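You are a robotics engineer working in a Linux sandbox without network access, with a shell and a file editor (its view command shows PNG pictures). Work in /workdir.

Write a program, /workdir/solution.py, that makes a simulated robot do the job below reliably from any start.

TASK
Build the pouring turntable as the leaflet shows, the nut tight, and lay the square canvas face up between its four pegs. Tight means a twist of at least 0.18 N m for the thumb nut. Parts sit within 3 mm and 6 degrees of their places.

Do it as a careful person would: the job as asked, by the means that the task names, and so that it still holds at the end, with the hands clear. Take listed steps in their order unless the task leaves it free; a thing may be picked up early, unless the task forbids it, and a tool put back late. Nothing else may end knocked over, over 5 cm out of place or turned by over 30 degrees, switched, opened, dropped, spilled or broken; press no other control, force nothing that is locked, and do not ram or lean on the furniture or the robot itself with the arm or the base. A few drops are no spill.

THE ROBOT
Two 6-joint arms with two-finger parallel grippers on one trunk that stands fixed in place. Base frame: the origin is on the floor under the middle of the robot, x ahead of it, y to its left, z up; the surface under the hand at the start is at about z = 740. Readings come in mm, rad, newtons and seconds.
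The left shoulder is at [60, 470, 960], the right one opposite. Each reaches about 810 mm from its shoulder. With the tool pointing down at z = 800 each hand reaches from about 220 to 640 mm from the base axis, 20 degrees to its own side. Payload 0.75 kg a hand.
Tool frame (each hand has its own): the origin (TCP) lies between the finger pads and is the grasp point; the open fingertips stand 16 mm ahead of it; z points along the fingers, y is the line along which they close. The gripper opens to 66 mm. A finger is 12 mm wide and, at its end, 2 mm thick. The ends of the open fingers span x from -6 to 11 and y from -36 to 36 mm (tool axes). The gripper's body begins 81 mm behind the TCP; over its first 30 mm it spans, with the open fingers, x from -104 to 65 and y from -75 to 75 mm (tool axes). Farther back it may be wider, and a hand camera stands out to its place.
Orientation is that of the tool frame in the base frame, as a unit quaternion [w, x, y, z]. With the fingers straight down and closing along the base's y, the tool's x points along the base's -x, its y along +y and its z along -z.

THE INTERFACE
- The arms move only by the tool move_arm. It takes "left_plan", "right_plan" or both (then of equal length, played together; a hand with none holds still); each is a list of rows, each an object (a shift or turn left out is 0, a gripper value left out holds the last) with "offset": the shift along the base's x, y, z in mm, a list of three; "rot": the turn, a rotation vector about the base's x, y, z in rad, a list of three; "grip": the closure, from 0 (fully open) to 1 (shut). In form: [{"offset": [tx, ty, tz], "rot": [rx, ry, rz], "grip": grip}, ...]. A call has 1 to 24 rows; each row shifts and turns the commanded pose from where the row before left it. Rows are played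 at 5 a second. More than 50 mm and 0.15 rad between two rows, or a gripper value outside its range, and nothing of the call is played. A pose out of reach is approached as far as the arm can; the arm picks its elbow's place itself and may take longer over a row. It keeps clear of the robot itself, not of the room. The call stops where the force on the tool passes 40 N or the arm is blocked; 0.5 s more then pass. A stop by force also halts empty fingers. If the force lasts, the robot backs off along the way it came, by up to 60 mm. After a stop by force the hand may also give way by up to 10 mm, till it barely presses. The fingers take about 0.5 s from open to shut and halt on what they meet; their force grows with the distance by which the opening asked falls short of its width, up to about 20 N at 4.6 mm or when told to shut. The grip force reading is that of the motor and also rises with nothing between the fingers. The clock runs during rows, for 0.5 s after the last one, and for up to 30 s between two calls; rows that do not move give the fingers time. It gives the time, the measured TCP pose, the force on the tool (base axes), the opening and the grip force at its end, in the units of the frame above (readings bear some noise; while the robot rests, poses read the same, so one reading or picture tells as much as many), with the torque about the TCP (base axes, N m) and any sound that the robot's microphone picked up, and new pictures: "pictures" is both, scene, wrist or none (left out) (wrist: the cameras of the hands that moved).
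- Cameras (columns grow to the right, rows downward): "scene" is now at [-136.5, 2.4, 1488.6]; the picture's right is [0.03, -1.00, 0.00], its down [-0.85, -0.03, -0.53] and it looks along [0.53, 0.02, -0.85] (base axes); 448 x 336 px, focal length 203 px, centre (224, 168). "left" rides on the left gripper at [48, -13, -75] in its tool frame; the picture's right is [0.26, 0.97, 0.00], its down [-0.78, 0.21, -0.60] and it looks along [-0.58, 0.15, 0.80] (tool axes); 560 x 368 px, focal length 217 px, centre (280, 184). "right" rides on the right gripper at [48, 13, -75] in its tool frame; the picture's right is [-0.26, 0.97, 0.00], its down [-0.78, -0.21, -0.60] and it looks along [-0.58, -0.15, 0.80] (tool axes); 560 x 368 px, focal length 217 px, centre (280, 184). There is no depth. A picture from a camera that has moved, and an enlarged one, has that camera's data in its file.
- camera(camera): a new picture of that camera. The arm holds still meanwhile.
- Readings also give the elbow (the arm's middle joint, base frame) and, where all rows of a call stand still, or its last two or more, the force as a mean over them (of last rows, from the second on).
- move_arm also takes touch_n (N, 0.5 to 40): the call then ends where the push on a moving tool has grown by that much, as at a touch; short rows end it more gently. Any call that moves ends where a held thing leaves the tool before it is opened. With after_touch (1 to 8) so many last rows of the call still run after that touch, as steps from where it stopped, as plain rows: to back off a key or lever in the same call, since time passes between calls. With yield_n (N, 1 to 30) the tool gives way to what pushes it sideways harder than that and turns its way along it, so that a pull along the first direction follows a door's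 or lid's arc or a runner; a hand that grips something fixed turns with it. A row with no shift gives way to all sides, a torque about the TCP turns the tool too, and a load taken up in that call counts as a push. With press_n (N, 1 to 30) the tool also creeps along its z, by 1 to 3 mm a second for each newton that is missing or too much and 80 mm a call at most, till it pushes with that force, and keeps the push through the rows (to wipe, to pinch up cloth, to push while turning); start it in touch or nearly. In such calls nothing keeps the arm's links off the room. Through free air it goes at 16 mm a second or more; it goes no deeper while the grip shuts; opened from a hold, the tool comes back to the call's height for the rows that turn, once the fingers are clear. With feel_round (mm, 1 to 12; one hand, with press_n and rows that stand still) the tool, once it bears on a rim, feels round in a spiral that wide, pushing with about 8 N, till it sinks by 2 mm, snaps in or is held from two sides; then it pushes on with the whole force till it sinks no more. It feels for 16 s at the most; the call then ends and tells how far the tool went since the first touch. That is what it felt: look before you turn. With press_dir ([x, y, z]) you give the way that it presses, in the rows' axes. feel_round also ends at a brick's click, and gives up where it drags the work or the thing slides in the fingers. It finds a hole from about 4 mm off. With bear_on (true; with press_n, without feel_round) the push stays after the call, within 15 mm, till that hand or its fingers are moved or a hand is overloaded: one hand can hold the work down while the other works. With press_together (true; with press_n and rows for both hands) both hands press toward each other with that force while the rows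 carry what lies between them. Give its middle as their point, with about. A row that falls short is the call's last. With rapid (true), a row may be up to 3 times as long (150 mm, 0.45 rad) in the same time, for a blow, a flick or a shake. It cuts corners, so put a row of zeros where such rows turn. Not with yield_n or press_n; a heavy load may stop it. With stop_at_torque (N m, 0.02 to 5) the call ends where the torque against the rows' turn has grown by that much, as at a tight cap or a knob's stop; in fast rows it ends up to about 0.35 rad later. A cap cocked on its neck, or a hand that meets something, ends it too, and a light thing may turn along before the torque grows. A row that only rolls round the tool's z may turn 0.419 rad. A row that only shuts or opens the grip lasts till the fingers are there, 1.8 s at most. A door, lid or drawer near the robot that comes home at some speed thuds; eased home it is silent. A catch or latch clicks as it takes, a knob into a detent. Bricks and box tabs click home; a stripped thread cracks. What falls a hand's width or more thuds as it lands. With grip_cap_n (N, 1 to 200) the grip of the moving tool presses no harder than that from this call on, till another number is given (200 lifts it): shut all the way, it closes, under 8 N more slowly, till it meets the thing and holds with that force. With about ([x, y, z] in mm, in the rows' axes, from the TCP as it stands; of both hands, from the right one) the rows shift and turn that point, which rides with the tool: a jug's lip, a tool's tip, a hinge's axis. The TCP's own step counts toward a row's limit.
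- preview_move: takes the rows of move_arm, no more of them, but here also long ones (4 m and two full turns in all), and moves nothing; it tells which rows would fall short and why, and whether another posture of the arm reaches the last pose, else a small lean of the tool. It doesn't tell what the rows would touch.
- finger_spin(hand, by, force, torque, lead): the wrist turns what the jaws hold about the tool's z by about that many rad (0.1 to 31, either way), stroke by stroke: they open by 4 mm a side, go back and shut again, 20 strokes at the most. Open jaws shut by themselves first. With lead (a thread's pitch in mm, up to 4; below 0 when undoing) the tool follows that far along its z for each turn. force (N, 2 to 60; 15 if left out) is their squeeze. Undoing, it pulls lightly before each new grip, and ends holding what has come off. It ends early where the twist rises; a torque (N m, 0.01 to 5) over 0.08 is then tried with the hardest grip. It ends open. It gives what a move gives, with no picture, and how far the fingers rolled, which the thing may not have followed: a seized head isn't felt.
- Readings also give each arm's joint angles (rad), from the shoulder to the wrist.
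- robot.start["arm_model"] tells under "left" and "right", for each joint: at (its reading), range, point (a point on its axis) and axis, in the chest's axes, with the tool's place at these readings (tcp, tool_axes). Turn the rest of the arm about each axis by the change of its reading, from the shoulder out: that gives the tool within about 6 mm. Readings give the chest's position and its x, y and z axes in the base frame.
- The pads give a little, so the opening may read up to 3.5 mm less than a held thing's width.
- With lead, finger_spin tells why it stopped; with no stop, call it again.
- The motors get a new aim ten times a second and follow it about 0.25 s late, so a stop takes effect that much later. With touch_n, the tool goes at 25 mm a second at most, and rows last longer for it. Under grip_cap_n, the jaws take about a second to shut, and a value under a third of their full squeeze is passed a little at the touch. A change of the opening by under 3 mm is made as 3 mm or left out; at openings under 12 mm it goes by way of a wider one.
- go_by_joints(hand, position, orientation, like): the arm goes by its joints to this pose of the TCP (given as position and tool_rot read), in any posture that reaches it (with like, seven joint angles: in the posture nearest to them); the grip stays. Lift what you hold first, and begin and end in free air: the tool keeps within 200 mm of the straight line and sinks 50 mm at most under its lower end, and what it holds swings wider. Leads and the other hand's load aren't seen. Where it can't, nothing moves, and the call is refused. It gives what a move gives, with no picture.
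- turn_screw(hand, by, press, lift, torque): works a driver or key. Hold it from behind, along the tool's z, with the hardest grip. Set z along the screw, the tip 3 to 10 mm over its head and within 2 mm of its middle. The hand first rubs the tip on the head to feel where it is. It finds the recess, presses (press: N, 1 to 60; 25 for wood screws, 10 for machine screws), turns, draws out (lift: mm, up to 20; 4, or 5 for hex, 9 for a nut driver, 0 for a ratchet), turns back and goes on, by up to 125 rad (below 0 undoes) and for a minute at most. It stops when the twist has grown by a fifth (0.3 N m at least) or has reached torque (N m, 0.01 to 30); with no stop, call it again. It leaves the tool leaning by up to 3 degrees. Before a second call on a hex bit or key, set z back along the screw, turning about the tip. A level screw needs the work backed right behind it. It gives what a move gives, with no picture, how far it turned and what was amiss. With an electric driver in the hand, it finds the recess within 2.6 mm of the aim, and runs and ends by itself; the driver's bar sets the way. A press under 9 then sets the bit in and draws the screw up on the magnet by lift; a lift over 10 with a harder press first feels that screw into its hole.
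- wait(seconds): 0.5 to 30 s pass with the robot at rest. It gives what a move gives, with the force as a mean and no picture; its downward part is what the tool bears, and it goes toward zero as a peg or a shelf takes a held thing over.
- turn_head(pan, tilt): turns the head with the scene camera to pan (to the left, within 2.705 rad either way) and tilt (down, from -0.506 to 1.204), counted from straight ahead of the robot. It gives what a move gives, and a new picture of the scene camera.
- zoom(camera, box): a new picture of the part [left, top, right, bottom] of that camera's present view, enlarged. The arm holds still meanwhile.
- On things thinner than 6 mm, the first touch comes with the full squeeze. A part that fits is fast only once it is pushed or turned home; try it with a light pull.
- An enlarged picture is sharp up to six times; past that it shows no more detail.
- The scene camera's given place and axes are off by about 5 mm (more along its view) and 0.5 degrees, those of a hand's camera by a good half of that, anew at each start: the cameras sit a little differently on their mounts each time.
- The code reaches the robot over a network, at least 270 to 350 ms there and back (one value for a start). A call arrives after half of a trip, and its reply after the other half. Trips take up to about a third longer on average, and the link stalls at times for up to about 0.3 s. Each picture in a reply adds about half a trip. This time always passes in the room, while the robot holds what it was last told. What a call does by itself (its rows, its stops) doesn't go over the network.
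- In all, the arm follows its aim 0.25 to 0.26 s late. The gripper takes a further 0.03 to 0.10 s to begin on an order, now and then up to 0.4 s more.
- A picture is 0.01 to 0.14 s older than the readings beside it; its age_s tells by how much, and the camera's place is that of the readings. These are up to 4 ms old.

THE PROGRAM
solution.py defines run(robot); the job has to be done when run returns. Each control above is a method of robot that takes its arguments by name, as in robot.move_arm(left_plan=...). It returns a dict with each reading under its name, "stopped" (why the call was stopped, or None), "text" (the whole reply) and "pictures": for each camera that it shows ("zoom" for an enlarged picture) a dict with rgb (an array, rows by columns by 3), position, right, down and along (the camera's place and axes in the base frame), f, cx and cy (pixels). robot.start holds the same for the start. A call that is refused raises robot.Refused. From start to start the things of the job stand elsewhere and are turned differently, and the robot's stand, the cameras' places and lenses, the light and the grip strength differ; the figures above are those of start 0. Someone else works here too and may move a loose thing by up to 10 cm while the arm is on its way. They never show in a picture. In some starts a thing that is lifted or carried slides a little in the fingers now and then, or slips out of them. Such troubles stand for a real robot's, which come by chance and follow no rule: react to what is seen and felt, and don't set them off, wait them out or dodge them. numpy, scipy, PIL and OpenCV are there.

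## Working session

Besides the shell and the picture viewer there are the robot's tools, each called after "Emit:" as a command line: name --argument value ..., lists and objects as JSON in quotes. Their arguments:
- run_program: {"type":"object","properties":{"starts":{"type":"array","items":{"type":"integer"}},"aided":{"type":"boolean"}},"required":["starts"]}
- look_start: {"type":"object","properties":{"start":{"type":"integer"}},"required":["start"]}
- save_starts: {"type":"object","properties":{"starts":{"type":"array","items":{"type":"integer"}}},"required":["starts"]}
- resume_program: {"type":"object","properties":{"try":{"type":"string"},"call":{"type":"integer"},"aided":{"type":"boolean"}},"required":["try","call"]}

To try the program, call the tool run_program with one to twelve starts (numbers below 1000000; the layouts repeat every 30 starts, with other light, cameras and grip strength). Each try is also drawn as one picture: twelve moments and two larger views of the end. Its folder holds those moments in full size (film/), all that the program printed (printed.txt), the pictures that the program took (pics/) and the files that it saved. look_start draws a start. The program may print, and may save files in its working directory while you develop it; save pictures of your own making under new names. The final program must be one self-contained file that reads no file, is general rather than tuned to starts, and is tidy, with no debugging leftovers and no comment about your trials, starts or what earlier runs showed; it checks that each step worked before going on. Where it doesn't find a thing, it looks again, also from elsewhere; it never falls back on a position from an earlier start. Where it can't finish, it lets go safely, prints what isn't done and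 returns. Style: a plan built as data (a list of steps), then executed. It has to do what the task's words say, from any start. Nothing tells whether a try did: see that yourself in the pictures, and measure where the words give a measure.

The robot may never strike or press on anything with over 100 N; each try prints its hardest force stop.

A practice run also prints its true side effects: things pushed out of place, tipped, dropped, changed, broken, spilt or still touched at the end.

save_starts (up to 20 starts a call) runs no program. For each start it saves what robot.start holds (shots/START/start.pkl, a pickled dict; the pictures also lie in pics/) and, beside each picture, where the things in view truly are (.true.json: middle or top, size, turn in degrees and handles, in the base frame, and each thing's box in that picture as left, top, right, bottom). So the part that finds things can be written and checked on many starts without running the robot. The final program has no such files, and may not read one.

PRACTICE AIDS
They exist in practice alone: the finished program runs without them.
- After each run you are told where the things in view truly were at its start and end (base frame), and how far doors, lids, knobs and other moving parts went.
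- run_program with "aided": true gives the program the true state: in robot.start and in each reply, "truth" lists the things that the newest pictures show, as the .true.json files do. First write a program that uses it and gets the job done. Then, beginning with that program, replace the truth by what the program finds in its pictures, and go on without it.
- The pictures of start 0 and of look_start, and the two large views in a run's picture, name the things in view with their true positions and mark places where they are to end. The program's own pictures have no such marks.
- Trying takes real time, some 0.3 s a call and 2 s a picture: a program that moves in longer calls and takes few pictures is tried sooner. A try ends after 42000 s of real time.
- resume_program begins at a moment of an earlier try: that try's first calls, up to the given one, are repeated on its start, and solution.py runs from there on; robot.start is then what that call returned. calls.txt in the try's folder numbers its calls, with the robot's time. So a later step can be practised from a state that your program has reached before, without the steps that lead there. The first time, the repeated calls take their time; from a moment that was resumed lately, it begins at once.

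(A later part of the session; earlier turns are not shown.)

View /tmp/m.png

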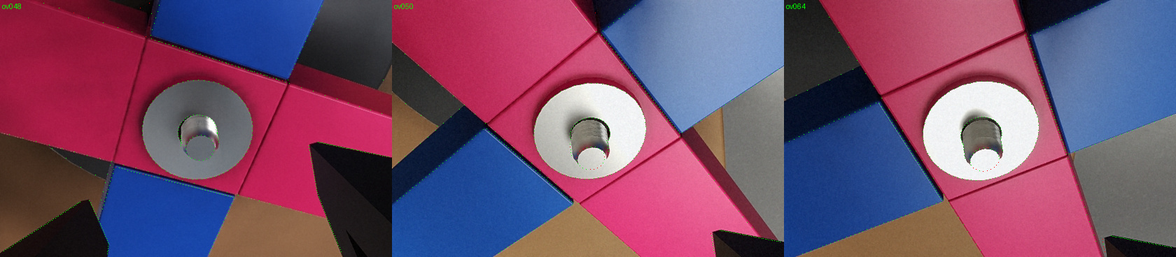

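```bash
cd /workdir && ls src dev && wc src/*.py && cat src/85_skills.py
```

```text
dev:
ba.pkl
base.py
build.sh
calls.py
ckpt.py
colours.pkl
ds_005_start0.pkl
ds_007_start1.pkl
ds_007_start2.pkl
ds_007_start3.pkl
ds_007_start9.pkl
e1.py
e2.py
e3.py
e4.py
e5.py
ex1.py
ex10.py
ex11.py
ex12.py
ex13.py
ex14.py
ex2.py
ex3.py
ex4.py
ex5.py
ex6.py
ex7.py
ex8.py
ex9.py
fake.py
fit0.py
lg.sh
main.py
mc.py
mkckpt.py
mont.py
off.py
rec.py
replay.py
rows.pkl
show7.py
show7b.py
show7c.py
show7d.py
sub.py
sum.sh
t1.pkl
t1.py
t10.py
t11.py
t12.py
t13.py
t14.py
t15.py
t16.py
t17.py
t18.py
t19.py
t2.py
t20.py
t21.py
t22.py
t23.py
t24.py
t25.py
t3.py
t4.py
t5.py
t6.py
t7.py
t8.py
t9.py
truth.py
v1.py
v2.py
v3.py

src:
10_geometry.py
20_arm.py
30_shapes.py
40_vision.py
50_world.py
60_hand.py
70_bench.py
80_plans.py
85_skills.py
90_plan.py
   127    579   3425 src/10_geometry.py
   132    762   6385 src/20_arm.py
   228   1453  10794 src/30_shapes.py
    84    584   4422 src/40_vision.py
   357   2130  17978 src/50_world.py
   212   1123   9870 src/60_hand.py
   296   1876  15994 src/70_bench.py
   306   2187  16001 src/80_plans.py
   572   2905  27970 src/85_skills.py
    76    380   3446 src/90_plan.py
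  2390  13979 116285 total
# ---------------------------------------------------------------- working

NUT_TORQUE, NUT_LEAD = 0.25, 1.25       # N m; mm a turn
STROKES, STROKE = 30, 2.75              # how many at the most; how far the wrist rolls to either side


class Builder:
    """The robot's skills at this bench."""

    def __init__(self, robot):
        self.robot, self.bench = robot, Bench(robot)
        self.world = self.bench.world
        self.threaded = False       # whether the nut's thread has taken on the stud

    # ------------------------------------------------------------ checking

    def see(self, hand, *things, close_up=False):
        """Looks at things, twice if need be, and fails if one is not where it should be.

        A part of the turntable may be hidden, so long as another part is made out.
        """
        for holder in self.bench.hands:
            if holder.held in things:
                self.check_grip(holder)
                self.world.loosen(holder.held, [0.3, 0, 0.3, 0.003, 0.01, 0.003], inverse(holder.held.local) @ pose(t=PAD))
        wanted = list(dict.fromkeys(one for thing in things for one in (thing.root, thing)))
        for zoomed in (close_up, not close_up):
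            matches = self.bench.look(hand, *wanted, close_up=zoomed)
            made_out = {thing.root for thing, match in matches.items() if match}
            lost = [thing for thing in things
                    if not (matches[thing] or matches[thing].seen < 0.4 and thing.root in made_out)]
            if not lost:
                return matches
        for thing in lost:
            if thing.parent is None or (thing.name == "peg" and thing.root is not thing):
                self.bench.forget(thing)
        raise Trouble(f"the {lost[0].name} is not where it should be")

    @staticmethod
    def grips(hand):
        return -5 < hand.arm.gap - GRIPS[hand.held.name].width < 2

    def check_grip(self, hand):
        if not self.grips(hand):
            raise Trouble(f"the {hand.held.name} is not in the fingers")

    def watch(self, things, distance, hands):
        """Brings the best of these hands to where its camera sees the things."""
        hand, where = plan_view(self.bench, hands, things, distance)
        self.bench.make_way(hand)
        self.bench.travel(hand, where, hand.OPEN)
        return hand

    def gauge(self, hand, thing, seat, yaws):
        """How high a thing stands in its seat, by a close look at it; None if it is not there."""
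        keyed, middle = bool(thing.shape.period), shift(z=thing.shape.face[2] / 2)
        spread = [0.3, 0.3, 2, 0.02, 0.02, 0.05 * keyed]
        guesses = [seat.place @ shift(z=z) @ turn_z(yaw) for z in np.arange(0, seat.depth + 2, 3) for yaw in yaws]
        self.world.put(thing, seat.base, guesses[0], [3, 3, 5, 0.03, 0.03, 0.1 * keyed], middle)
        try:
            self.see(hand, seat.base)
            self.bench.look(hand, thing, close_up=True)
        finally:
            self.bench.forget(thing)
        scores = []
        for guess in guesses:
            self.world.put(thing, seat.base, guess, spread, middle)
            match = self.world.fit(self.bench.view, thing, spread, commit=False)
            scores.append(match.score * bool(match))
        if max(scores) < 0.45:
            dlog('   gauge', thing.name, np.array(scores[:12]), 'NONE', tr(thing.name))
            self.bench.forget(thing)
            return None
        self.world.put(thing, seat.base, guesses[np.argmax(np.array(scores) > max(scores) - 0.025)], spread, middle)
        self.world.fit(self.bench.view, thing, spread)
        dlog('   gauge', thing.name, np.array(scores[:12]), seat.miss(thing), _err(thing))
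        return seat.miss(thing)[2]

    def find_in_seat(self, name, seat):
        """After a mishap: how high a part that was lost, or was let go there, stands in its seat; else None."""
        suspects = [thing for thing in self.bench.all(name) if not thing.known or apart(thing.pose, seat.pose) < 10]
        thing = max(suspects, key=lambda thing: thing.known, default=None)
        if thing is None or any(hand.held for hand in self.bench.hands):
            return None
        self.world.put(thing, seat.base, seat.place, np.zeros(6))
        try:
            hand = self.watch([thing], 110 + thing.shape.radius, self.bench.hands)
        finally:
            self.bench.forget(thing)
        return self.gauge(hand, thing, seat, np.arange(0, thing.shape.period, 0.1) if thing.shape.period else [0])

    # ------------------------------------------------------------ taking and putting

    def approach(self, hand, thing, hold, gap):
        """Brings the open hand down to a hold on a thing, by sight."""
        goal = lambda height: shift(z=height) @ thing.pose @ hold
        self.bench.make_way(hand)
        self.bench.travel(hand, goal(40), gap)
        self.see(hand, thing)
        hand.hover(goal(32))
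        hand.go(goal(11))
        hand.hover(goal(8))
        self.see(hand, thing)
        left = hand.settle(goal(0))
        if math.hypot(*left[:2]) > 3 or left[2] < -2.5:
            raise Trouble(f"the {hand.side} hand does not get to the {thing.name}")

    def slip_in(self, hand, thing, hold, gap):
        """Brings the open hand to a hold on a thing from the side, by sight."""
        goal = lambda distance: backed_off(thing.pose @ hold, distance)
        self.bench.travel(hand, shift(z=25) @ goal(55), gap)
        self.see(hand, thing)
        hand.go(goal(48))
        hand.hover(goal(42))
        self.see(hand, thing)
        hand.go(goal(4))
        hand.hover(goal(0))

    def seize(self, move):
        """Grips a thing from above."""
        hand, thing = move.hand, move.thing
        self.approach(hand, thing, move.hold, GRIPS[thing.name].opening)
        off = apply(inverse(hand.tool.pose), apply(thing.pose @ move.hold, PAD)) - PAD
        self.grasp(move, shift(off[0], 0, off[2]), [0.8, 0.25, 0.6, 0.01, 0.03, 0.01])

    def pick(self, move):
        self.seize(move)
        move.hand.rise(35)
        self.check_grip(move.hand)

    def grasp(self, move, off, spread, askew=0):
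        """Shuts the fingers on a thing; askew is how much wider than itself it may at first hold them."""
        hand, thing = move.hand, move.thing
        hand.set_gap(0)
        if not -5 < hand.arm.gap - GRIPS[thing.name].width < 2 + askew:
            hand.set_gap(max(hand.arm.gap + 10, GRIPS[thing.name].opening))
            raise Trouble(f"the {thing.name} is not between the fingers")
        hand.held, hand.hold = thing, move.hold
        self.world.put(thing, hand.tool, off @ inverse(move.hold), spread, move.hold @ pose(t=PAD))

    def aim(self, hand, seat):
        """Gives the tool's pose, as a function of the height at which the held thing is over its seat."""
        thing = hand.held
        cost, turn = plan_put(hand, thing, inverse(thing.local), seat, hand.arm.q)
        if math.isinf(cost):
            raise Trouble(f"the {thing.name} cannot be put down as it is held")
        return lambda height: shift(z=height) @ seat.pose @ turn @ inverse(thing.local)

    def lower(self, hand, seat, glide):
        """Lowers the held thing into its seat step by step; False if it meets something on the way.

        glide is the upward force that the arm's friction shows on a free way down.
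        """
        offset = lambda: seat.pose[:3, 3] - hand.held.pose[:3, 3]
        heights = [-offset()[2]]
        dlog('   lower', round(glide))
        while heights[-1] > seat.drop + 0.6:
            inside = heights[-1] < seat.depth - 4
            hand.trim(offset() * (0.3 if inside else 0.8), min(heights[-1] - seat.drop + 0.5, 5 if inside else 2.5))
            heights.append(-offset()[2])
            LOG[-1] += f' | {heights[-1]:.1f} e{np.linalg.norm(offset()[:2]):.1f} F{hand.arm.force[2]:.0f}'
            stuck = lambda steps, progress: len(heights) > steps and heights[-1 - steps] - heights[-1] < progress
            if hand.arm.force[2] > glide + (2 if stuck(1, 0.3) else 4.5) or stuck(5, 2):
                return heights[-1] < seat.home
        return True

    def insert(self, hand, seat, tries=4):
        """Carries the held thing to its seat and lowers it in."""
        thing, goal = hand.held, self.aim(hand, seat)
        both = [thing] if seat.base is None else [seat.base, thing]
        self.bench.make_way(hand)
        self.bench.travel(hand, goal(seat.depth + 30))
        for again in range(tries):
            if again:
                hand.rise(seat.depth + 30 - seat.miss(thing)[2])
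            self.see(hand, *both, close_up=True)
            hand.go(goal(seat.depth + 12))
            glide = max(hand.arm.force[2], 1.0)
            hand.hover(goal(seat.depth + 10))
            self.see(hand, *both, close_up=True)
            hand.settle(goal(seat.depth + 3), 0.6)
            went_in = self.lower(hand, seat, glide)
            if not went_in and seat.base is not None:
                hand.feel_in()
                dlog('   felt', seat.miss(thing))
                went_in = self.lower(hand, seat, glide)
            self.bench.let_spin(0.02)
            if went_in and seat.push:
                if self.push_home(hand, seat, goal(0), seat.push) < seat.depth - 3:
                    return
            elif went_in:
                self.see(hand, *both)
                miss = seat.miss(thing)
                dlog('   miss', miss)
                if miss[2] < seat.home + 0.5 and math.hypot(*miss[:2]) < 3:
                    return
        raise Trouble(f"the {thing.name} does not go into its place")

    def push_home(self, hand, seat, goal, force):
        """Pushes a part into a tight seat, following the seat as it gives; gives how far it stays out."""
        given = seat.pose @ seat.give
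        self.bench.let_spin(0.05)
        return hand.push(given @ inverse(seat.pose) @ goal, -force * given[:3, 2])

    def seat_in(self, thing, seat):
        """Takes a thing to be right in its seat, turned as it is."""
        keyed = bool(thing.shape.period)
        turn = turn_z(keyed * heading(inverse(seat.pose) @ thing.pose))
        if seat.base is None:
            self.world.put(thing, None, shift(*seat.miss(thing)[:2] @ seat.place[:2, :2].T) @ seat.place @ turn,
                           [3, 3, 0.3, 0.003, 0.003, 0.03 * keyed])
        else:
            self.world.put(thing, seat.base, seat.place @ turn, [0.2, 0.2, 2, 0.004, 0.004, 0.02 * keyed])

    def let_go(self, hand, seat):
        thing = hand.held
        hand.arm.relax()
        hand.set_gap(GRIPS[thing.name].opening)
        hand.held = None
        self.seat_in(thing, seat)

    def is_down(self, hand, thing, seat):
        """Whether a part lies right down in its seat."""
        height = self.gauge(hand, thing, seat, [heading(inverse(seat.pose) @ thing.pose) * bool(thing.shape.period)])
        if height is not None and height < 2:
            self.world.pin(thing, 2, seat.place[2, 3], 0.15)
            return True
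        return False

    def put(self, hand, seat):
        """Puts the held thing into its seat, and checks from above that it lies there."""
        thing = hand.held
        self.insert(hand, seat)
        self.let_go(hand, seat)
        hand.rise(seat.depth + 25)
        if seat.base is None:
            self.see(hand, thing)
        elif not self.is_down(hand, thing, seat):
            self.press_down(thing, seat)

    def press_down(self, thing, seat):
        """Pushes down a part that hangs in its seat, with a fingertip on either side of its middle."""
        dlog('press down')
        self.seat_in(thing, seat)
        room, gap, over = Room(self.world), 16, shift(z=seat.depth + 4)
        hold = tool_pose((0, 0, thing.shape.face[2] + 4))
        _, turn, hand = min((easiest(hand, room, hand.cloud(gap), seat.pose @ over, ALL_ROUND, hold) + (hand,)
                             for hand in self.bench.hands), key=lambda plan: plan[0])
        self.approach(hand, seat.base, seat.place @ over @ turn @ hold, gap)
        if seat.push:
            self.push_home(hand, seat, seat.pose @ turn @ hold, 1.3 * seat.push)
        else:
            hand.feel_in()
            self.bench.let_spin(0.05)
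        hand.rise(seat.depth + 25)
        hand.set_gap(40)
        if not self.is_down(hand, thing, seat):
            raise Trouble(f"the {thing.name} is not right down")

    def take(self, name, seat, leans=LEANS):
        """Gets a thing of this name into a hand so that it can go into its seat; gives that hand."""
        hand = next((hand for hand in self.bench.hands if hand.held), None) or self.take_up(name, seat, leans)
        return self.pass_over(hand, seat, leans) if lean_of(hand.hold) > 1 else hand

    def take_up(self, name, seat, leans):
        """Lifts the loose thing of this name that is easiest to bring to the seat; gives the hand."""
        examined, limit = [], BARELY
        for _ in range(6):
            loose = [thing for thing in self.bench.all(name) if thing.known and thing.parent is None]
            if not loose:
                raise Trouble(f"no {name} is to be found")
            moves = [plan_move(self.bench, thing, thing.pose, seat, leans, limit=limit) for thing in loose]
            move = min(filter(None, moves), key=lambda move: move.cost + 3 * tilt(move.thing.pose), default=None)
            thing = move.thing if move else loose[0]
            doubtful = thing.shape.rests and not self.bench.in_block(thing) or not move and name in SMALL_PARTS
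            if doubtful and thing not in examined:
                examined.append(thing)
                self.examine(thing)
                continue
            if not move and tilt(thing.pose) > 0.4:
                move = plan_righting(self.bench, thing, seat, leans)
            if move:
                dlog('move', name, move.hand.side, round(move.cost, 2), 'lean', round(lean_of(move.hold), 2))
                self.pick(move)
                return move.hand
            if limit > BARELY:
                break
            if not (self.drag_out(thing, seat) or self.relay(thing, seat, leans)):
                limit = 3 * BARELY
        raise Trouble(f"the {name} cannot be brought to its place")

    def examine(self, thing):
        """Finds out from close by on what a part is, and whether it stands or how it lies."""
        hand = self.watch([thing], 140, self.bench.hands)
        part = hand.camera.frame_points(footprint(thing, thing.pose), 45)
        self.bench.forget(thing)
        self.bench.look(hand)
        self.bench.discover([self.bench.view, hand.camera.shoot(part)], thing)

    def pass_over(self, giver, seat, leans):
        """Holds a tipped part upright for the other hand, which takes it from above; gives that hand."""
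        thing, taker = giver.held, self.bench.other(giver)
        _, meeting = plan_meeting(self.bench, giver, thing, giver.hold, seat, leans)
        if meeting is None:
            raise Trouble(f"the {thing.name} cannot be passed to the other hand")
        self.see(giver, thing)
        self.bench.make_way(giver)
        self.bench.travel(giver, meeting @ inverse(thing.local))
        giver.hover(meeting @ inverse(thing.local))
        giver.gripper.makes_way = False
        move = plan_move(self.bench, thing, thing.pose, seat, leans, turns_across(giver.hold))
        if move is None:
            raise Trouble(f"the {thing.name} cannot be taken over")
        dlog('pass', meeting[:3, 3], giver.arm.q, round(move.cost, 2))
        self.seize(move)
        giver.held = None
        giver.arm.relax()
        giver.set_gap(GRIPS[thing.name].opening)
        giver.go(giver.tool.pose @ shift(z=-45))
        giver.gripper.makes_way = True
        self.bench.park(giver)
        self.check_grip(taker)
        return taker

    def drag_out(self, arm, seat):
        """Draws a cross arm that lies too near the robot to be gripped out onto the table, if it can."""
        drag = arm.shape.period and arm.pose[0, 3] < 280 and plan_drag(self.bench, arm, seat)
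        if not drag:
            return False
        hand, hold, way = drag
        dlog('drag', hand.side, way)
        self.approach(hand, arm, shift(z=3) @ hold, 0)
        start = hand.tool.pose
        hand.nudge((0, 0, -4))
        hand.go(pose(t=way) @ hand.tool.pose, speed=5, press_n=3, press_dir=[0, 0, -1])
        hand.arm.relax()
        arm.local = pose(t=(hand.tool.pose[:3, 3] - start[:3, 3]) * (1, 1, 0)) @ arm.local
        self.world.loosen(arm, [4, 4, 0, 0, 0, 0.15])
        hand.rise(45)
        self.see(hand, arm)
        return True

    def relay(self, thing, seat, leans):
        """Sets a thing down where it can be gripped anew for its seat, if it can."""
        for stop in free_seats(self.bench, thing, seat.pose)[:40:2]:
            move = plan_move(self.bench, thing, stop.pose, seat, leans) and plan_move(self.bench, thing, thing.pose, stop)
            if move:
                dlog('relay', move.hand.side, stop.pose[:2, 3])
                self.pick(move)
                self.put(move.hand, stop)
                return True
        return False

    # ------------------------------------------------------------ the steps' skills

    def find_parts(self):
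        self.bench.survey()
        if not self.bench["foot"].known:
            raise Trouble("no foot is to be found")

    def mount(self, name, seat):
        height = self.find_in_seat(name, seat)
        thing = self.bench.occupant(name, seat)
        if height is None:
            self.put(self.take(name, seat), seat)
        elif height > 2 and thing.shape.period:
            self.world.hand_over(thing, None)
            self.put(self.take(name, seat), seat)
        elif height > 2:
            self.press_down(thing, seat)

    def slide_foot(self):
        """Slides the foot by its hub to where both hands can work on it."""
        foot, hub = self.bench["foot"], self.bench["hub"]
        for _ in range(3):
            shove = plan_shove(self.bench)
            if shove is None:
                return
            hand, hold, way = shove
            dlog('shove', hand.side, way)
            self.approach(hand, hub, hold, GRIPS["hub"].opening)
            start = hand.tool.pose
            try:
                hand.set_gap(0)
                hand.haul(pose(t=way) @ start)
            finally:
                hand.arm.relax()
                hand.set_gap(hand.OPEN)
                foot.local = pose(t=(hand.tool.pose[:3, 3] - start[:3, 3]) * (1, 1, 0)) @ foot.local
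                self.world.loosen(foot, [4, 4, 0, 0, 0, 0])
            hand.rise(45)
            self.see(hand, foot, hub)

    def set_on_stud(self, name, seat):
        """Sets the nut on the tip of the stud. If it slides down instead of resting on the thread, it is turned over."""
        nut, start = self.bench[name], seat.place @ shift(z=seat.depth - 1)
        height = self.find_in_seat(name, seat)
        for _ in range(3):
            if height is not None and (self.threaded or height > 3.3):
                self.threaded = True
                return
            if height is not None:
                flipped = nut.pose @ shift(z=nut.shape.height) @ turn_y(math.pi)
                self.world.put(nut, None, flipped, [2, 2, 1, 0.01, 0.01, 0])
            self.threaded = False
            hand = self.take(name, seat, UPRIGHT)
            self.insert(hand, Seat(seat.base, start, depth=3, home=2.8, drop=-1), tries=1)
            self.let_go(hand, Seat(seat.base, start))
            hand.rise(35)
            height = self.gauge(hand, nut, seat, [0])
            if height is None:
                raise Trouble("the nut does not stay on the stud")
        raise Trouble("the nut's thread does not take")

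    def tighten(self, name, seat):
        """Screws the nut tight with one hand, while the other keeps the turntable still."""
        nut = self.bench[name]
        move, (arm, hold) = plan_tightening(self.bench)
        hand, helper = move.hand, self.bench.other(move.hand)
        dlog('tighten', hand.side, round(move.cost, 2))
        self.approach(helper, arm, hold, BRACE_GAP)
        helper.set_gap(GRIPS[arm.name].width + 8)
        helper.gripper.makes_way = False
        self.approach(hand, nut, move.hold, GRIPS[name].opening)
        twist = self.spin_tight(hand, nut, seat)
        hand.rise(35)
        if not self.is_down(hand, nut, seat):
            raise Trouble("the nut is not right down")
        print(f"The nut is tight at {twist:.2f} N m.")
        helper.gripper.makes_way = True
        helper.arm.relax()
        helper.set_gap(BRACE_GAP)
        self.bench.park(hand)
        helper.rise(40)
        self.bench.park(helper)

    def spin_tight(self, hand, nut, seat):
        """Turns the nut stroke by stroke till it takes the full twist; gives that twist."""
        (_, hold), = holds(nut, UPRIGHT)
        frictions = []
        for _ in range(STROKES):
            if seat.miss(hand.tool)[2] < 21:
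                hand.rise(6)
            hand.roll(-STROKE)
            frictions.append(abs(hand.arm.twist))
            self.see(hand, nut, close_up=True)
            dlog('   nut', seat.miss(nut), tr('nut', 'hub', 'blue arm'), 'tool', seat.miss(hand.tool), 'friction %.2f' % frictions[-1])
            goal = pose(t=nut.pose[:3, 3]) @ turn_z(heading(hand.tool.pose @ inverse(hold))) @ hold
            hand.hover(shift(z=np.clip(hand.tool.pose[2, 3] - goal[2, 3], 1, 10)) @ goal, 2)
            hand.settle(goal, 0.6)
            height = seat.miss(nut)[2]
            twist = self.stroke(hand, 2 * STROKE if height > 3 else 0.42, min(np.median(frictions), 0.2))
            hand.arm.relax()
            hand.set_gap(GRIPS["nut"].opening + 4)
            self.world.put(nut, seat.base, seat.place @ shift(z=max(0, height - 0.4)), [0.2, 0.2, 1, 0.005, 0.005, 0])
            self.bench.let_spin(0.05)
            if twist >= NUT_TORQUE:
                return twist
        raise Trouble("the nut does not get tight")

    @staticmethod
    def stroke(hand, part, friction):
        """Grips the nut and turns it, part by part, till the wrist is at its end or the nut is tight.

        Gives the lesser of the last two twists that the wrist bore beyond its own friction.
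        """
        hand.set_gap(0)
        twists = [0, 0]
        dlog('   stroke', hand.arm.gap, 'tool', hand.tool.pose[:3, 3])
        while hand.arm.gap > GRIPS["nut"].width - 5:
            if hand.arm.q[5] > STROKE - 0.1 or min(twists[-2:]) >= NUT_TORQUE:
                return min(twists[-2:])
            if hand.roll(min(STROKE, hand.arm.q[5] + (0.14 if twists[-1] > 0.6 * NUT_TORQUE else part)), -NUT_LEAD):
                break
            twists.append(hand.arm.twist - friction)
            LOG[-1] += f' | {twists[-1]:.2f} g{hand.arm.gap}'
        raise Trouble("the nut is not between the fingers")

    def take_canvas(self, seat):
        """Slips a hand over the canvas's edge and lifts it, with the other hand ready to watch its seat."""
        canvas = self.bench["canvas"]
        move, start = plan_canvas_move(self.bench, seat)
        hand = move.hand
        dlog('canvas', hand.side, round(move.cost, 2), start[:3, 3], start[:3, 2])
        self.slip_in(hand, canvas, start, hand.OPEN)
        level = shift(z=CANVAS_LIFT) @ canvas.pose @ move.hold
        self.grasp(move, np.eye(4), [3, 0.5, 4, 0.04, 0.06, 0.04], askew=15)
        hand.go(level, speed=6)
        self.check_grip(hand)
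        return hand

    def lay_canvas(self, name, seat):
        """Lowers the canvas between the pegs, as seen by both hands' cameras, and draws the hand out from under it."""
        canvas, pegs = self.bench[name], self.bench.all("peg")
        height = self.find_in_seat(name, seat)
        if height is not None and height < 2 and seat.twist(canvas) < 0.07:
            return
        if height is not None:
            self.world.hand_over(canvas, None)
        if not canvas.known:
            raise Trouble("no canvas is to be found")
        hand = next((hand for hand in self.bench.hands if hand.held), None) or plan_canvas_move(self.bench, seat)[0].hand
        watcher = self.watch(pegs, 250, [self.bench.other(hand)])
        watcher.gripper.makes_way = False
        self.see(watcher, seat.base, *pegs, close_up=True)
        if not hand.held:
            hand = self.take_canvas(seat)
        goal = self.aim(hand, seat)
        self.bench.travel(hand, goal(seat.depth + 25))
        for height in (seat.depth + 20, seat.depth + 6, seat.depth + 4, 8, 2):
            self.see(watcher, seat.base, canvas, close_up=True)
            self.see(hand, seat.base, canvas)
            dlog('   canvas', seat.miss(canvas), round(tilt(canvas.pose), 3), round(seat.twist(canvas), 3), hand.arm.force, tr('canvas'))
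            hand.hover(goal(height), 1.5)
        hand.nudge((0, 0, -3))
        self.see(watcher, seat.base, canvas, close_up=True)
        dlog('   canvas', seat.miss(canvas), round(tilt(canvas.pose), 3), round(seat.twist(canvas), 3), hand.arm.force, tr('canvas'))
        self.let_go(hand, seat)
        self.world.loosen(canvas, [1, 1, 0, 0.01, 0.01, 0.02])
        hand.go(backed_off(hand.tool.pose, 50))
        self.bench.park(hand)
        if not self.is_down(watcher, canvas, seat) or seat.twist(canvas) > 0.07:
            raise Trouble("the canvas is not right down")
        dlog('   canvas', seat.miss(canvas), round(tilt(canvas.pose), 3), round(seat.twist(canvas), 3), tr('canvas'))
        watcher.gripper.makes_way = True
        self.bench.park(watcher)

    # ------------------------------------------------------------ after a mishap

    def set_down(self, hand):
        """Puts whatever a hand holds on the bare table, or the canvas on its stand, by touch."""
        thing = hand.held
        self.world.put(thing, hand.tool, inverse(hand.hold), np.zeros(6))
        stops = [Seat(None, self.bench.stand.pose @ shift(z=40), turns=QUARTER_TURNS)] if thing.name == "canvas" else \
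            free_seats(self.bench, thing, hand.tool.pose)
        if lean_of(hand.hold) > 1:
            rest = tool_pose((0, 0, thing.shape.radius)) @ thing.local
            stops = [Seat(None, stop.place @ rest, turns=[pose()]) for stop in stops]
        stop = next((stop for stop in stops if plan_put(hand, thing, inverse(thing.local), stop)[0] < BARELY), None)
        if stop is None:
            raise Trouble(f"there is no place to put the {thing.name} down")
        goal = self.aim(hand, stop)
        self.bench.travel(hand, goal(70))
        hand.go(goal(20 + 0.3 * thing.shape.radius))
        self.lower(hand, stop, max(hand.arm.force[2], 1.0))
        self.let_go(hand, stop)
        hand.withdraw()
        self.bench.forget(thing)

    def is_caught(self, thing):
        """Whether this is the nut on its stud or a peg in its hole, so that lifting it might lift the turntable."""
        x, y, z = apply(inverse(self.bench["hub"].pose), thing.pose[:3, 3])
        return (thing.name == "nut" and math.hypot(x, y) < 4 and z < SHAPES["hub"].height + 3.5
                or thing.name == "peg" and abs(math.hypot(x, y) - HOLE_REACH) < 7 and 15 < z < 36)

    def clear_hands(self, empty):
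        """Takes both hands out of the work; with empty, they put down what they hold."""
        for hand in self.bench.hands:
            hand.arm.relax()
            if hand.held and (hand.arm.gap < 3 or self.is_caught(hand.held)):
                self.bench.forget(hand.held)
                hand.held = None
            if not hand.held and hand.squeezing and hand.arm.gap >= 3:
                hand.set_gap(hand.arm.gap + 15)
            hand.withdraw()
            hand.gripper.makes_way = True
        for hand in self.bench.hands:
            if hand.held and (empty or not self.grips(hand)):
                self.bench.make_way(hand)
                self.set_down(hand)
        for hand in self.bench.hands:
            self.bench.park(hand)
```

```bash
cd /workdir && cat src/90_plan.py src/30_shapes.py
```

```text
# ---------------------------------------------------------------- the job

@dataclass
class Step:
    """One step of the job; if it places a part, with the part that bears it and its seat there."""
    what: str
    skill: object
    part: str = ""
    base: str = ""
    seat: Seat = None

    def seat_on(self, bench):
        return replace(self.seat, base=bench[self.base])

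    def carry_out(self, builder):
        self.skill(builder, *((self.part, self.seat_on(builder.bench)) if self.part else ()))

    def holds(self, bench):
        return not self.part or bench.occupant(self.part, self.seat_on(bench)) is not None


# A push on a cross arm's end tips the hub on its spindle; this is that motion, seen from the end hole.
TIPPING = shift(-70, 0, -21) @ turn_y(0.095) @ shift(70, 0, 21)

PLAN = [
    Step("find the parts", Builder.find_parts),
    Step("put the thrust bearing on the spindle", Builder.mount, "bearing", "foot",
         Seat(None, shift(z=30), depth=32, home=25)),
    Step("put the hub on the spindle", Builder.mount, "hub", "foot",
         Seat(None, shift(z=41), depth=21, home=14)),
    Step("slide the foot within reach of both hands", Builder.slide_foot),
    Step("put the blue arm on the stud", Builder.mount, "blue arm", "hub",
         Seat(None, shift(z=28) @ turn_z(0.45), depth=23, home=14, turns=QUARTER_TURNS)),
    Step("put the pink arm across it", Builder.mount, "pink arm", "blue arm",
         Seat(None, turn_z(math.pi / 2), depth=16, home=8.5, drop=6, turns=HALF_TURNS)),
    Step("put the washer on the stud", Builder.mount, "washer", "hub",
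         Seat(None, shift(z=42), depth=9, home=11, drop=6)),
    Step("set the thumb nut on the stud", Builder.set_on_stud, "nut", "hub", Seat(None, shift(z=44), depth=7)),
    Step("screw the thumb nut tight", Builder.tighten, "nut", "hub", Seat(None, shift(z=44), depth=7)),
    *[Step(f"put a peg into the {which} hole of the {arm}", Builder.mount, "peg", arm,
           Seat(None, end @ shift(HOLE_REACH, 0, 2), depth=12, home=6.5, push=18, give=TIPPING))
      for arm in ("blue arm", "pink arm") for which, end in zip(("first", "second"), HALF_TURNS[::-1])],
    Step("lay the canvas between the pegs", Builder.lay_canvas, "canvas", "blue arm",
         Seat(None, shift(z=26), depth=14, turns=QUARTER_TURNS)),
]
TRIES = 6       # for each step


def run(robot):
    builder, mishaps = Builder(robot), (Trouble, robot.Refused)
    finished, failures, unsure = set(), [0] * len(PLAN), False
    while pending := [n for n, step in enumerate(PLAN) if n not in finished or not step.holds(builder.bench)]:
        n = pending[0]
        if failures[n] == TRIES:
            with contextlib.suppress(*mishaps):
                builder.clear_hands(empty=True)
            print("Not done:", "; ".join(PLAN[n].what for n in pending))
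            return
        try:
            if unsure:
                dlog('== recover')
                builder.clear_hands(empty=failures[n] > 1)
                builder.find_parts()
                unsure = False
            dlog('==', PLAN[n].what, PLAN[n].part)
            finished.discard(n)
            PLAN[n].carry_out(builder)
            finished.add(n)
        except mishaps as mishap:
            dlog('!! TROUBLE', mishap)
            print(f"Trying to {PLAN[n].what}: {mishap}.")
            failures[n] += 1
            unsure = True
    print("The turntable is built and the canvas lies on it.")
# ---------------------------------------------------------------- shapes

@dataclass
class Circle:
    radius: float
    z: float
    x: float = 0.0

    @property
    def length(self):
        return 2 * math.pi * self.radius

    def sample(self, s, eye):
        c, n = np.cos(2 * np.pi * s), np.sin(2 * np.pi * s)
        return np.c_[self.x + self.radius * c, self.radius * n, 0 * s + self.z], np.c_[-n, c, 0 * s]


@dataclass
class Line:
    a: tuple
    b: tuple

    @property
    def length(self):
        return math.dist(self.a, self.b)

    def sample(self, s, eye):
        along = np.subtract(self.b, self.a)
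        return self.a + np.outer(s, along), np.tile(along / self.length, (len(s), 1))


@dataclass
class Cylinder:
    """An upright cylinder; as an edge, its two flanks."""
    radius: float
    low: float
    high: float

    @property
    def length(self):
        return 2 * (self.high - self.low)

    def sample(self, s, eye):
        half = math.acos(min(1.0, self.radius / max(math.hypot(eye[0], eye[1]), 1e-6)))
        angle = math.atan2(eye[1], eye[0]) + half * (-1.0) ** np.arange(len(s))
        points = np.c_[self.radius * np.cos(angle), self.radius * np.sin(angle),
                       self.low + s * (self.high - self.low)]
        return points, np.tile([0, 0, 1.0], (len(s), 1))

    def hides(self, points, rays, grow):
        with np.errstate(all="ignore"):
            a, b = ((z - points[:, 2]) / rays[:, 2] for z in (self.low - grow, self.high + grow))
            rr, rp = (rays[:, :2] ** 2).sum(1), (rays[:, :2] * points[:, :2]).sum(1)
            root = np.sqrt(rp ** 2 - rr * ((points[:, :2] ** 2).sum(1) - (self.radius + grow) ** 2))
            enter = np.maximum(np.minimum(a, b), (-rp - root) / rr)
            leave = np.minimum(np.maximum(a, b), (-rp + root) / rr)
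            return np.maximum(enter, 0) < np.minimum(leave, 1)

    def distance(self, points):
        out = np.c_[np.hypot(points[:, 0], points[:, 1]) - self.radius,
                    np.maximum(self.low - points[:, 2], points[:, 2] - self.high)]
        return np.linalg.norm(np.maximum(out, 0), axis=1) + np.minimum(out.max(1), 0)


class Convex:
    """The points p with normal . p <= offset for each of its faces."""

    def __init__(self, faces):
        faces = np.array(faces, float)
        faces /= np.linalg.norm(faces[:, :3], axis=1)[:, None]
        self.normals, self.offsets = faces[:, :3], faces[:, 3]

    def hides(self, points, rays, grow):
        rate = rays @ self.normals.T
        rate[np.abs(rate) < 1e-9] = 1e-9
        cross = (self.offsets + grow - points @ self.normals.T) / rate
        return np.where(rate < 0, cross, 0).max(1).clip(0) < np.where(rate > 0, cross, 1).min(1).clip(None, 1)

    def distance(self, points):
        return (points @ self.normals.T - self.offsets).max(1)


def box(x0, x1, y0, y1, z0, z1):
    return Convex([(-1, 0, 0, -x0), (1, 0, 0, x1), (0, -1, 0, -y0), (0, 1, 0, y1),
                   (0, 0, -1, -z0), (0, 0, 1, z1)])


def rectangle(x0, x1, y0, y1, z):
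    corners = [(x0, y0, z), (x1, y0, z), (x1, y1, z), (x0, y1, z), (x0, y0, z)]
    return [Line(a, b) for a, b in itertools.pairwise(corners)]


@dataclass
class Shape:
    """A thing in its own frame, whose origin lies in the middle of its underside."""
    edges: list
    solids: list
    colour: str = ""
    face: tuple = ()        # the face that shows the colour: half length, half width, height
    inner: float = 0.0      # within this radius that face shows something else
    period: float = 0.0     # the turn after which it looks the same; 0 for a round thing
    height: float = 0.0
    rests: tuple = ()       # the tilts at which it may lie when it has fallen over

    @property
    def radius(self):
        return math.hypot(*self.face[:2]) if self.period else self.face[0]

    def covers(self, x, y, grow=0.0):
        """Which places lie on the face, widened by grow."""
        if self.period:
            return (np.abs(x) <= self.face[0] + grow) & (np.abs(y) <= self.face[1] + grow)
        return np.hypot(x, y) <= self.face[0] + grow


def slab(half_length, half_width, height, colour, period=math.pi):
    extent = (-half_length, half_length, -half_width, half_width)
    return Shape(rectangle(*extent, height), [box(*extent, 0, height)], colour,
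                 (half_length, half_width, height), period=period, height=height)


def ring(radius, height, bore, colour, flanks=True):
    body = Cylinder(radius, 0, height)
    edges = [Circle(radius, height), Circle(bore, height)] + ([Circle(radius, 0), body] if flanks else [])
    return Shape(edges, [body], colour, (radius, radius, height), bore, height=height)


HOLE_REACH = 82.0       # from the middle of a cross arm to its end holes
END_HOLES = [Circle(4.3, 14, x) for x in (-HOLE_REACH, HOLE_REACH)]

SHAPES = {
    "foot": Shape([Circle(70, 10), Circle(70, 0), Circle(12, 24), Circle(12, 30), Cylinder(12, 24, 30),
                   Cylinder(5, 30, 60.5), Circle(5, 60.5), Circle(3.5, 62)],
                  [Cylinder(70, 0, 10), Cylinder(50, 10, 14.5), Cylinder(30, 14.5, 19.5), Cylinder(12, 19.5, 30),
                   Cylinder(5, 30, 60.5), Cylinder(3.5, 60.5, 62)], "dark", (70, 70, 20), 14, height=62),
    "bearing": ring(17.5, 11, 5.3, "grey", flanks=False),
    "hub": Shape([Circle(24, 28), Circle(24, 0), Cylinder(24, 0, 28), Cylinder(4, 28, 50), Circle(3, 51)],
                 [Cylinder(24, 0, 28), Cylinder(4, 28, 50)], "dark", (24, 24, 28), 6, height=51,
                 rests=(1.57, 2.3)),
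    "stud": Shape([Cylinder(4, 28, 50), Circle(3, 51)], [Cylinder(4, 28, 50), Cylinder(3, 50, 51)], face=(5, 5, 51), height=51),
    "blue arm": Shape(rectangle(-100, -15.6, -15, 15, 14) + rectangle(15.6, 100, -15, 15, 14) + END_HOLES
                      + [Circle(4.5, 6.7)] + [Line((-100, y, 0), (100, y, 0)) for y in (-15, 15)]
                      + [Line((-15.6, y, 6.7), (15.6, y, 6.7)) for y in (-15, 15)],
                      [box(-100, -15.6, -15, 15, 0, 14), box(15.6, 100, -15, 15, 0, 14),
                       box(-16, 16, -15, 15, 0, 6.7)], "blue", (100, 15, 14), 6, math.pi, 14),
    "pink arm": Shape(rectangle(-100, 100, -15, 15, 14) + END_HOLES + [Circle(4.5, 14)],
                      [box(-100, 100, -15, 15, 0, 14)], "pink", (100, 15, 14), 6, math.pi, 14),
    "washer": ring(12, 2, 4.3, "grey", flanks=False),
    "nut": ring(13.8, 11, 4.25, "brass", flanks=False),
    "peg": Shape([Circle(14, 24), Circle(14, 12), Cylinder(14, 12, 24), Cylinder(6, 24, 34), Circle(6, 34),
                  Circle(6, 24), Circle(2, 38), Cylinder(4, 1, 12), Circle(3.5, 0)],
                 [Cylinder(14, 12, 24), Cylinder(6, 24, 34), Cylinder(4, 0, 12), Cylinder(2, 34, 38)],
                 "yellow", (14, 14, 24), height=38, rests=(0.84, 1.57, 2.24)),
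    "canvas": Shape(rectangle(-75, 75, -75, 75, 17) + rectangle(-75, 75, -75, 75, 0)
                    + [Line((x, y, 0), (x, y, 17)) for x in (-75, 75) for y in (-75, 75)],
                    [box(-75, 75, -75, 75, 0, 17)], "white", (75, 75, 17), 0, math.pi / 2, 17),
    "stand": slab(30, 65, 40, "wood"),
    "peg block": slab(105, 20, 16, "wood"),
    "washer board": slab(55, 28, 8, "wood"),
    "rib": slab(4, 21, 8, "wood"),
    "leaflet": Shape([Line((0, -210, 4), (0, 210, 4))] + [Line((0, y, 4), (143, y, 264)) for y in (-210, 210)],
                     [Convex([(-260, 0, 143, 143 * 4), (1, 0, 0, 195), (0, -1, 0, 210), (0, 1, 0, 210),
                              (0, 0, 1, 266)])], "grey", (30, 210, 4), period=2 * math.pi, height=266),
    "spinning hand": Shape([], [Cylinder(35, 85, 145), Cylinder(62, 145, 180), Cylinder(82, 180, 198),
                                Cylinder(110, 198, 400)], face=(110, 110, 0), height=400),
    "deck": Shape([], [box(-400, 178, -700, 700, 0, 96)], face=(2000, 2000, 0)),
}


def gripper_shape(gap):
    """A gripper in the tool's frame, with the edges of its fingertips."""
    edges = []
    solids = [box(-33, 33, -75, 75, -115, -81), box(38, 63, -25, 25, -100, -86),
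              box(-104, -45, -26, 26, -165, -98), box(-40, 40, -40, 40, -235, -115)]
    for s in (-1, 1):
        y = gap / 2
        inner, outer = np.array([-2.5, s * y, 16]), np.array([7.2, s * (y + 1.5), 16])
        edges += [Line(inner, (7.2, s * y, 16)),
                  Line(inner, inner + 25 * np.array([-0.34, s * 0.095, -1])),
                  Line(outer, outer + 25 * np.array([0.2, s * 0.435, -1]))]
        solids.append(Convex([(0, 0, 1, 16), (0, 0, -1, 80), (0, -s, 0, -y),
                              (0, s, 0.435, y + 1.5 + 0.435 * 16),
                              (-1, 0, 0.34, 2.5 + 0.34 * 16), (1, 0, 0.2, 7.2 + 0.2 * 16)]))
        solids.append(box(0, 30, *sorted((s * (y + 10), s * (y + 45))), -81, -49))
    return Shape(edges, solids, face=(110, 110, 0), height=235)


def lattice(*ranges):
    """Points on the surface of a box that is given as (from, to, count) for each axis."""
    points = np.stack(np.meshgrid(*(np.linspace(*r) for r in ranges)), -1).reshape(-1, 3)
    return points[((points == points.min(0)) | (points == points.max(0))).any(1)]


def finger_points(gap):
    sections = []
    for back, s in itertools.product((0, 4, 9, 15, 22, 30, 39, 49, 60, 72, 85), (-1, 1)):
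        wide = min(back, 64)
        sections.append(lattice((-2.7 - 0.34 * wide, 7.4 + 0.2 * wide + 8 * (back > 60), 4),
                                (s * gap / 2, s * (gap / 2 + 2 + 0.435 * wide), 2 if back < 20 else 3),
                                (16 - back, 16 - back, 1)))
    return np.vstack(sections)


def body_points(side):
    """The gripper's rail, its two cameras and the wrist, in the tool's frame."""
    y = -13 if side == "left" else 13
    return np.vstack([lattice((-33, 33, 5), (-75, 75, 11), (-115, -81, 3)),
                      lattice((38, 63, 3), (y - 12, y + 12, 3), (-92, -66, 3)),
                      lattice((-104, -45, 5), (-26, 26, 4), (-165, -98, 4)),
                      lattice((-40, 40, 4), (-40, 40, 4), (-235, -115, 6))])


def shape_points(shape):
    """Points all over a thing's edges."""
    counts = [max(4, int(edge.length / 9)) for edge in shape.edges]
    points = np.vstack([edge.sample((np.arange(n) + 0.5) / n, (1e3, 0, 0))[0]
                        for edge, n in zip(shape.edges, counts)])
    top = points[points[:, 2] == shape.face[2]]
    return np.vstack([points, top * [1, 1, 0]]) if len(shape.solids) == 1 else points


def lying(shape, angle):
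    """The pose of a round thing that lies tipped by this angle, with its body over the origin."""
    body = shape.solids[0]
    rise = body.radius * math.sin(angle) + (body.high - body.low) / 2 * abs(math.cos(angle))
    return shift(z=rise) @ turn_y(angle) @ shift(z=-(body.low + body.high) / 2)
```

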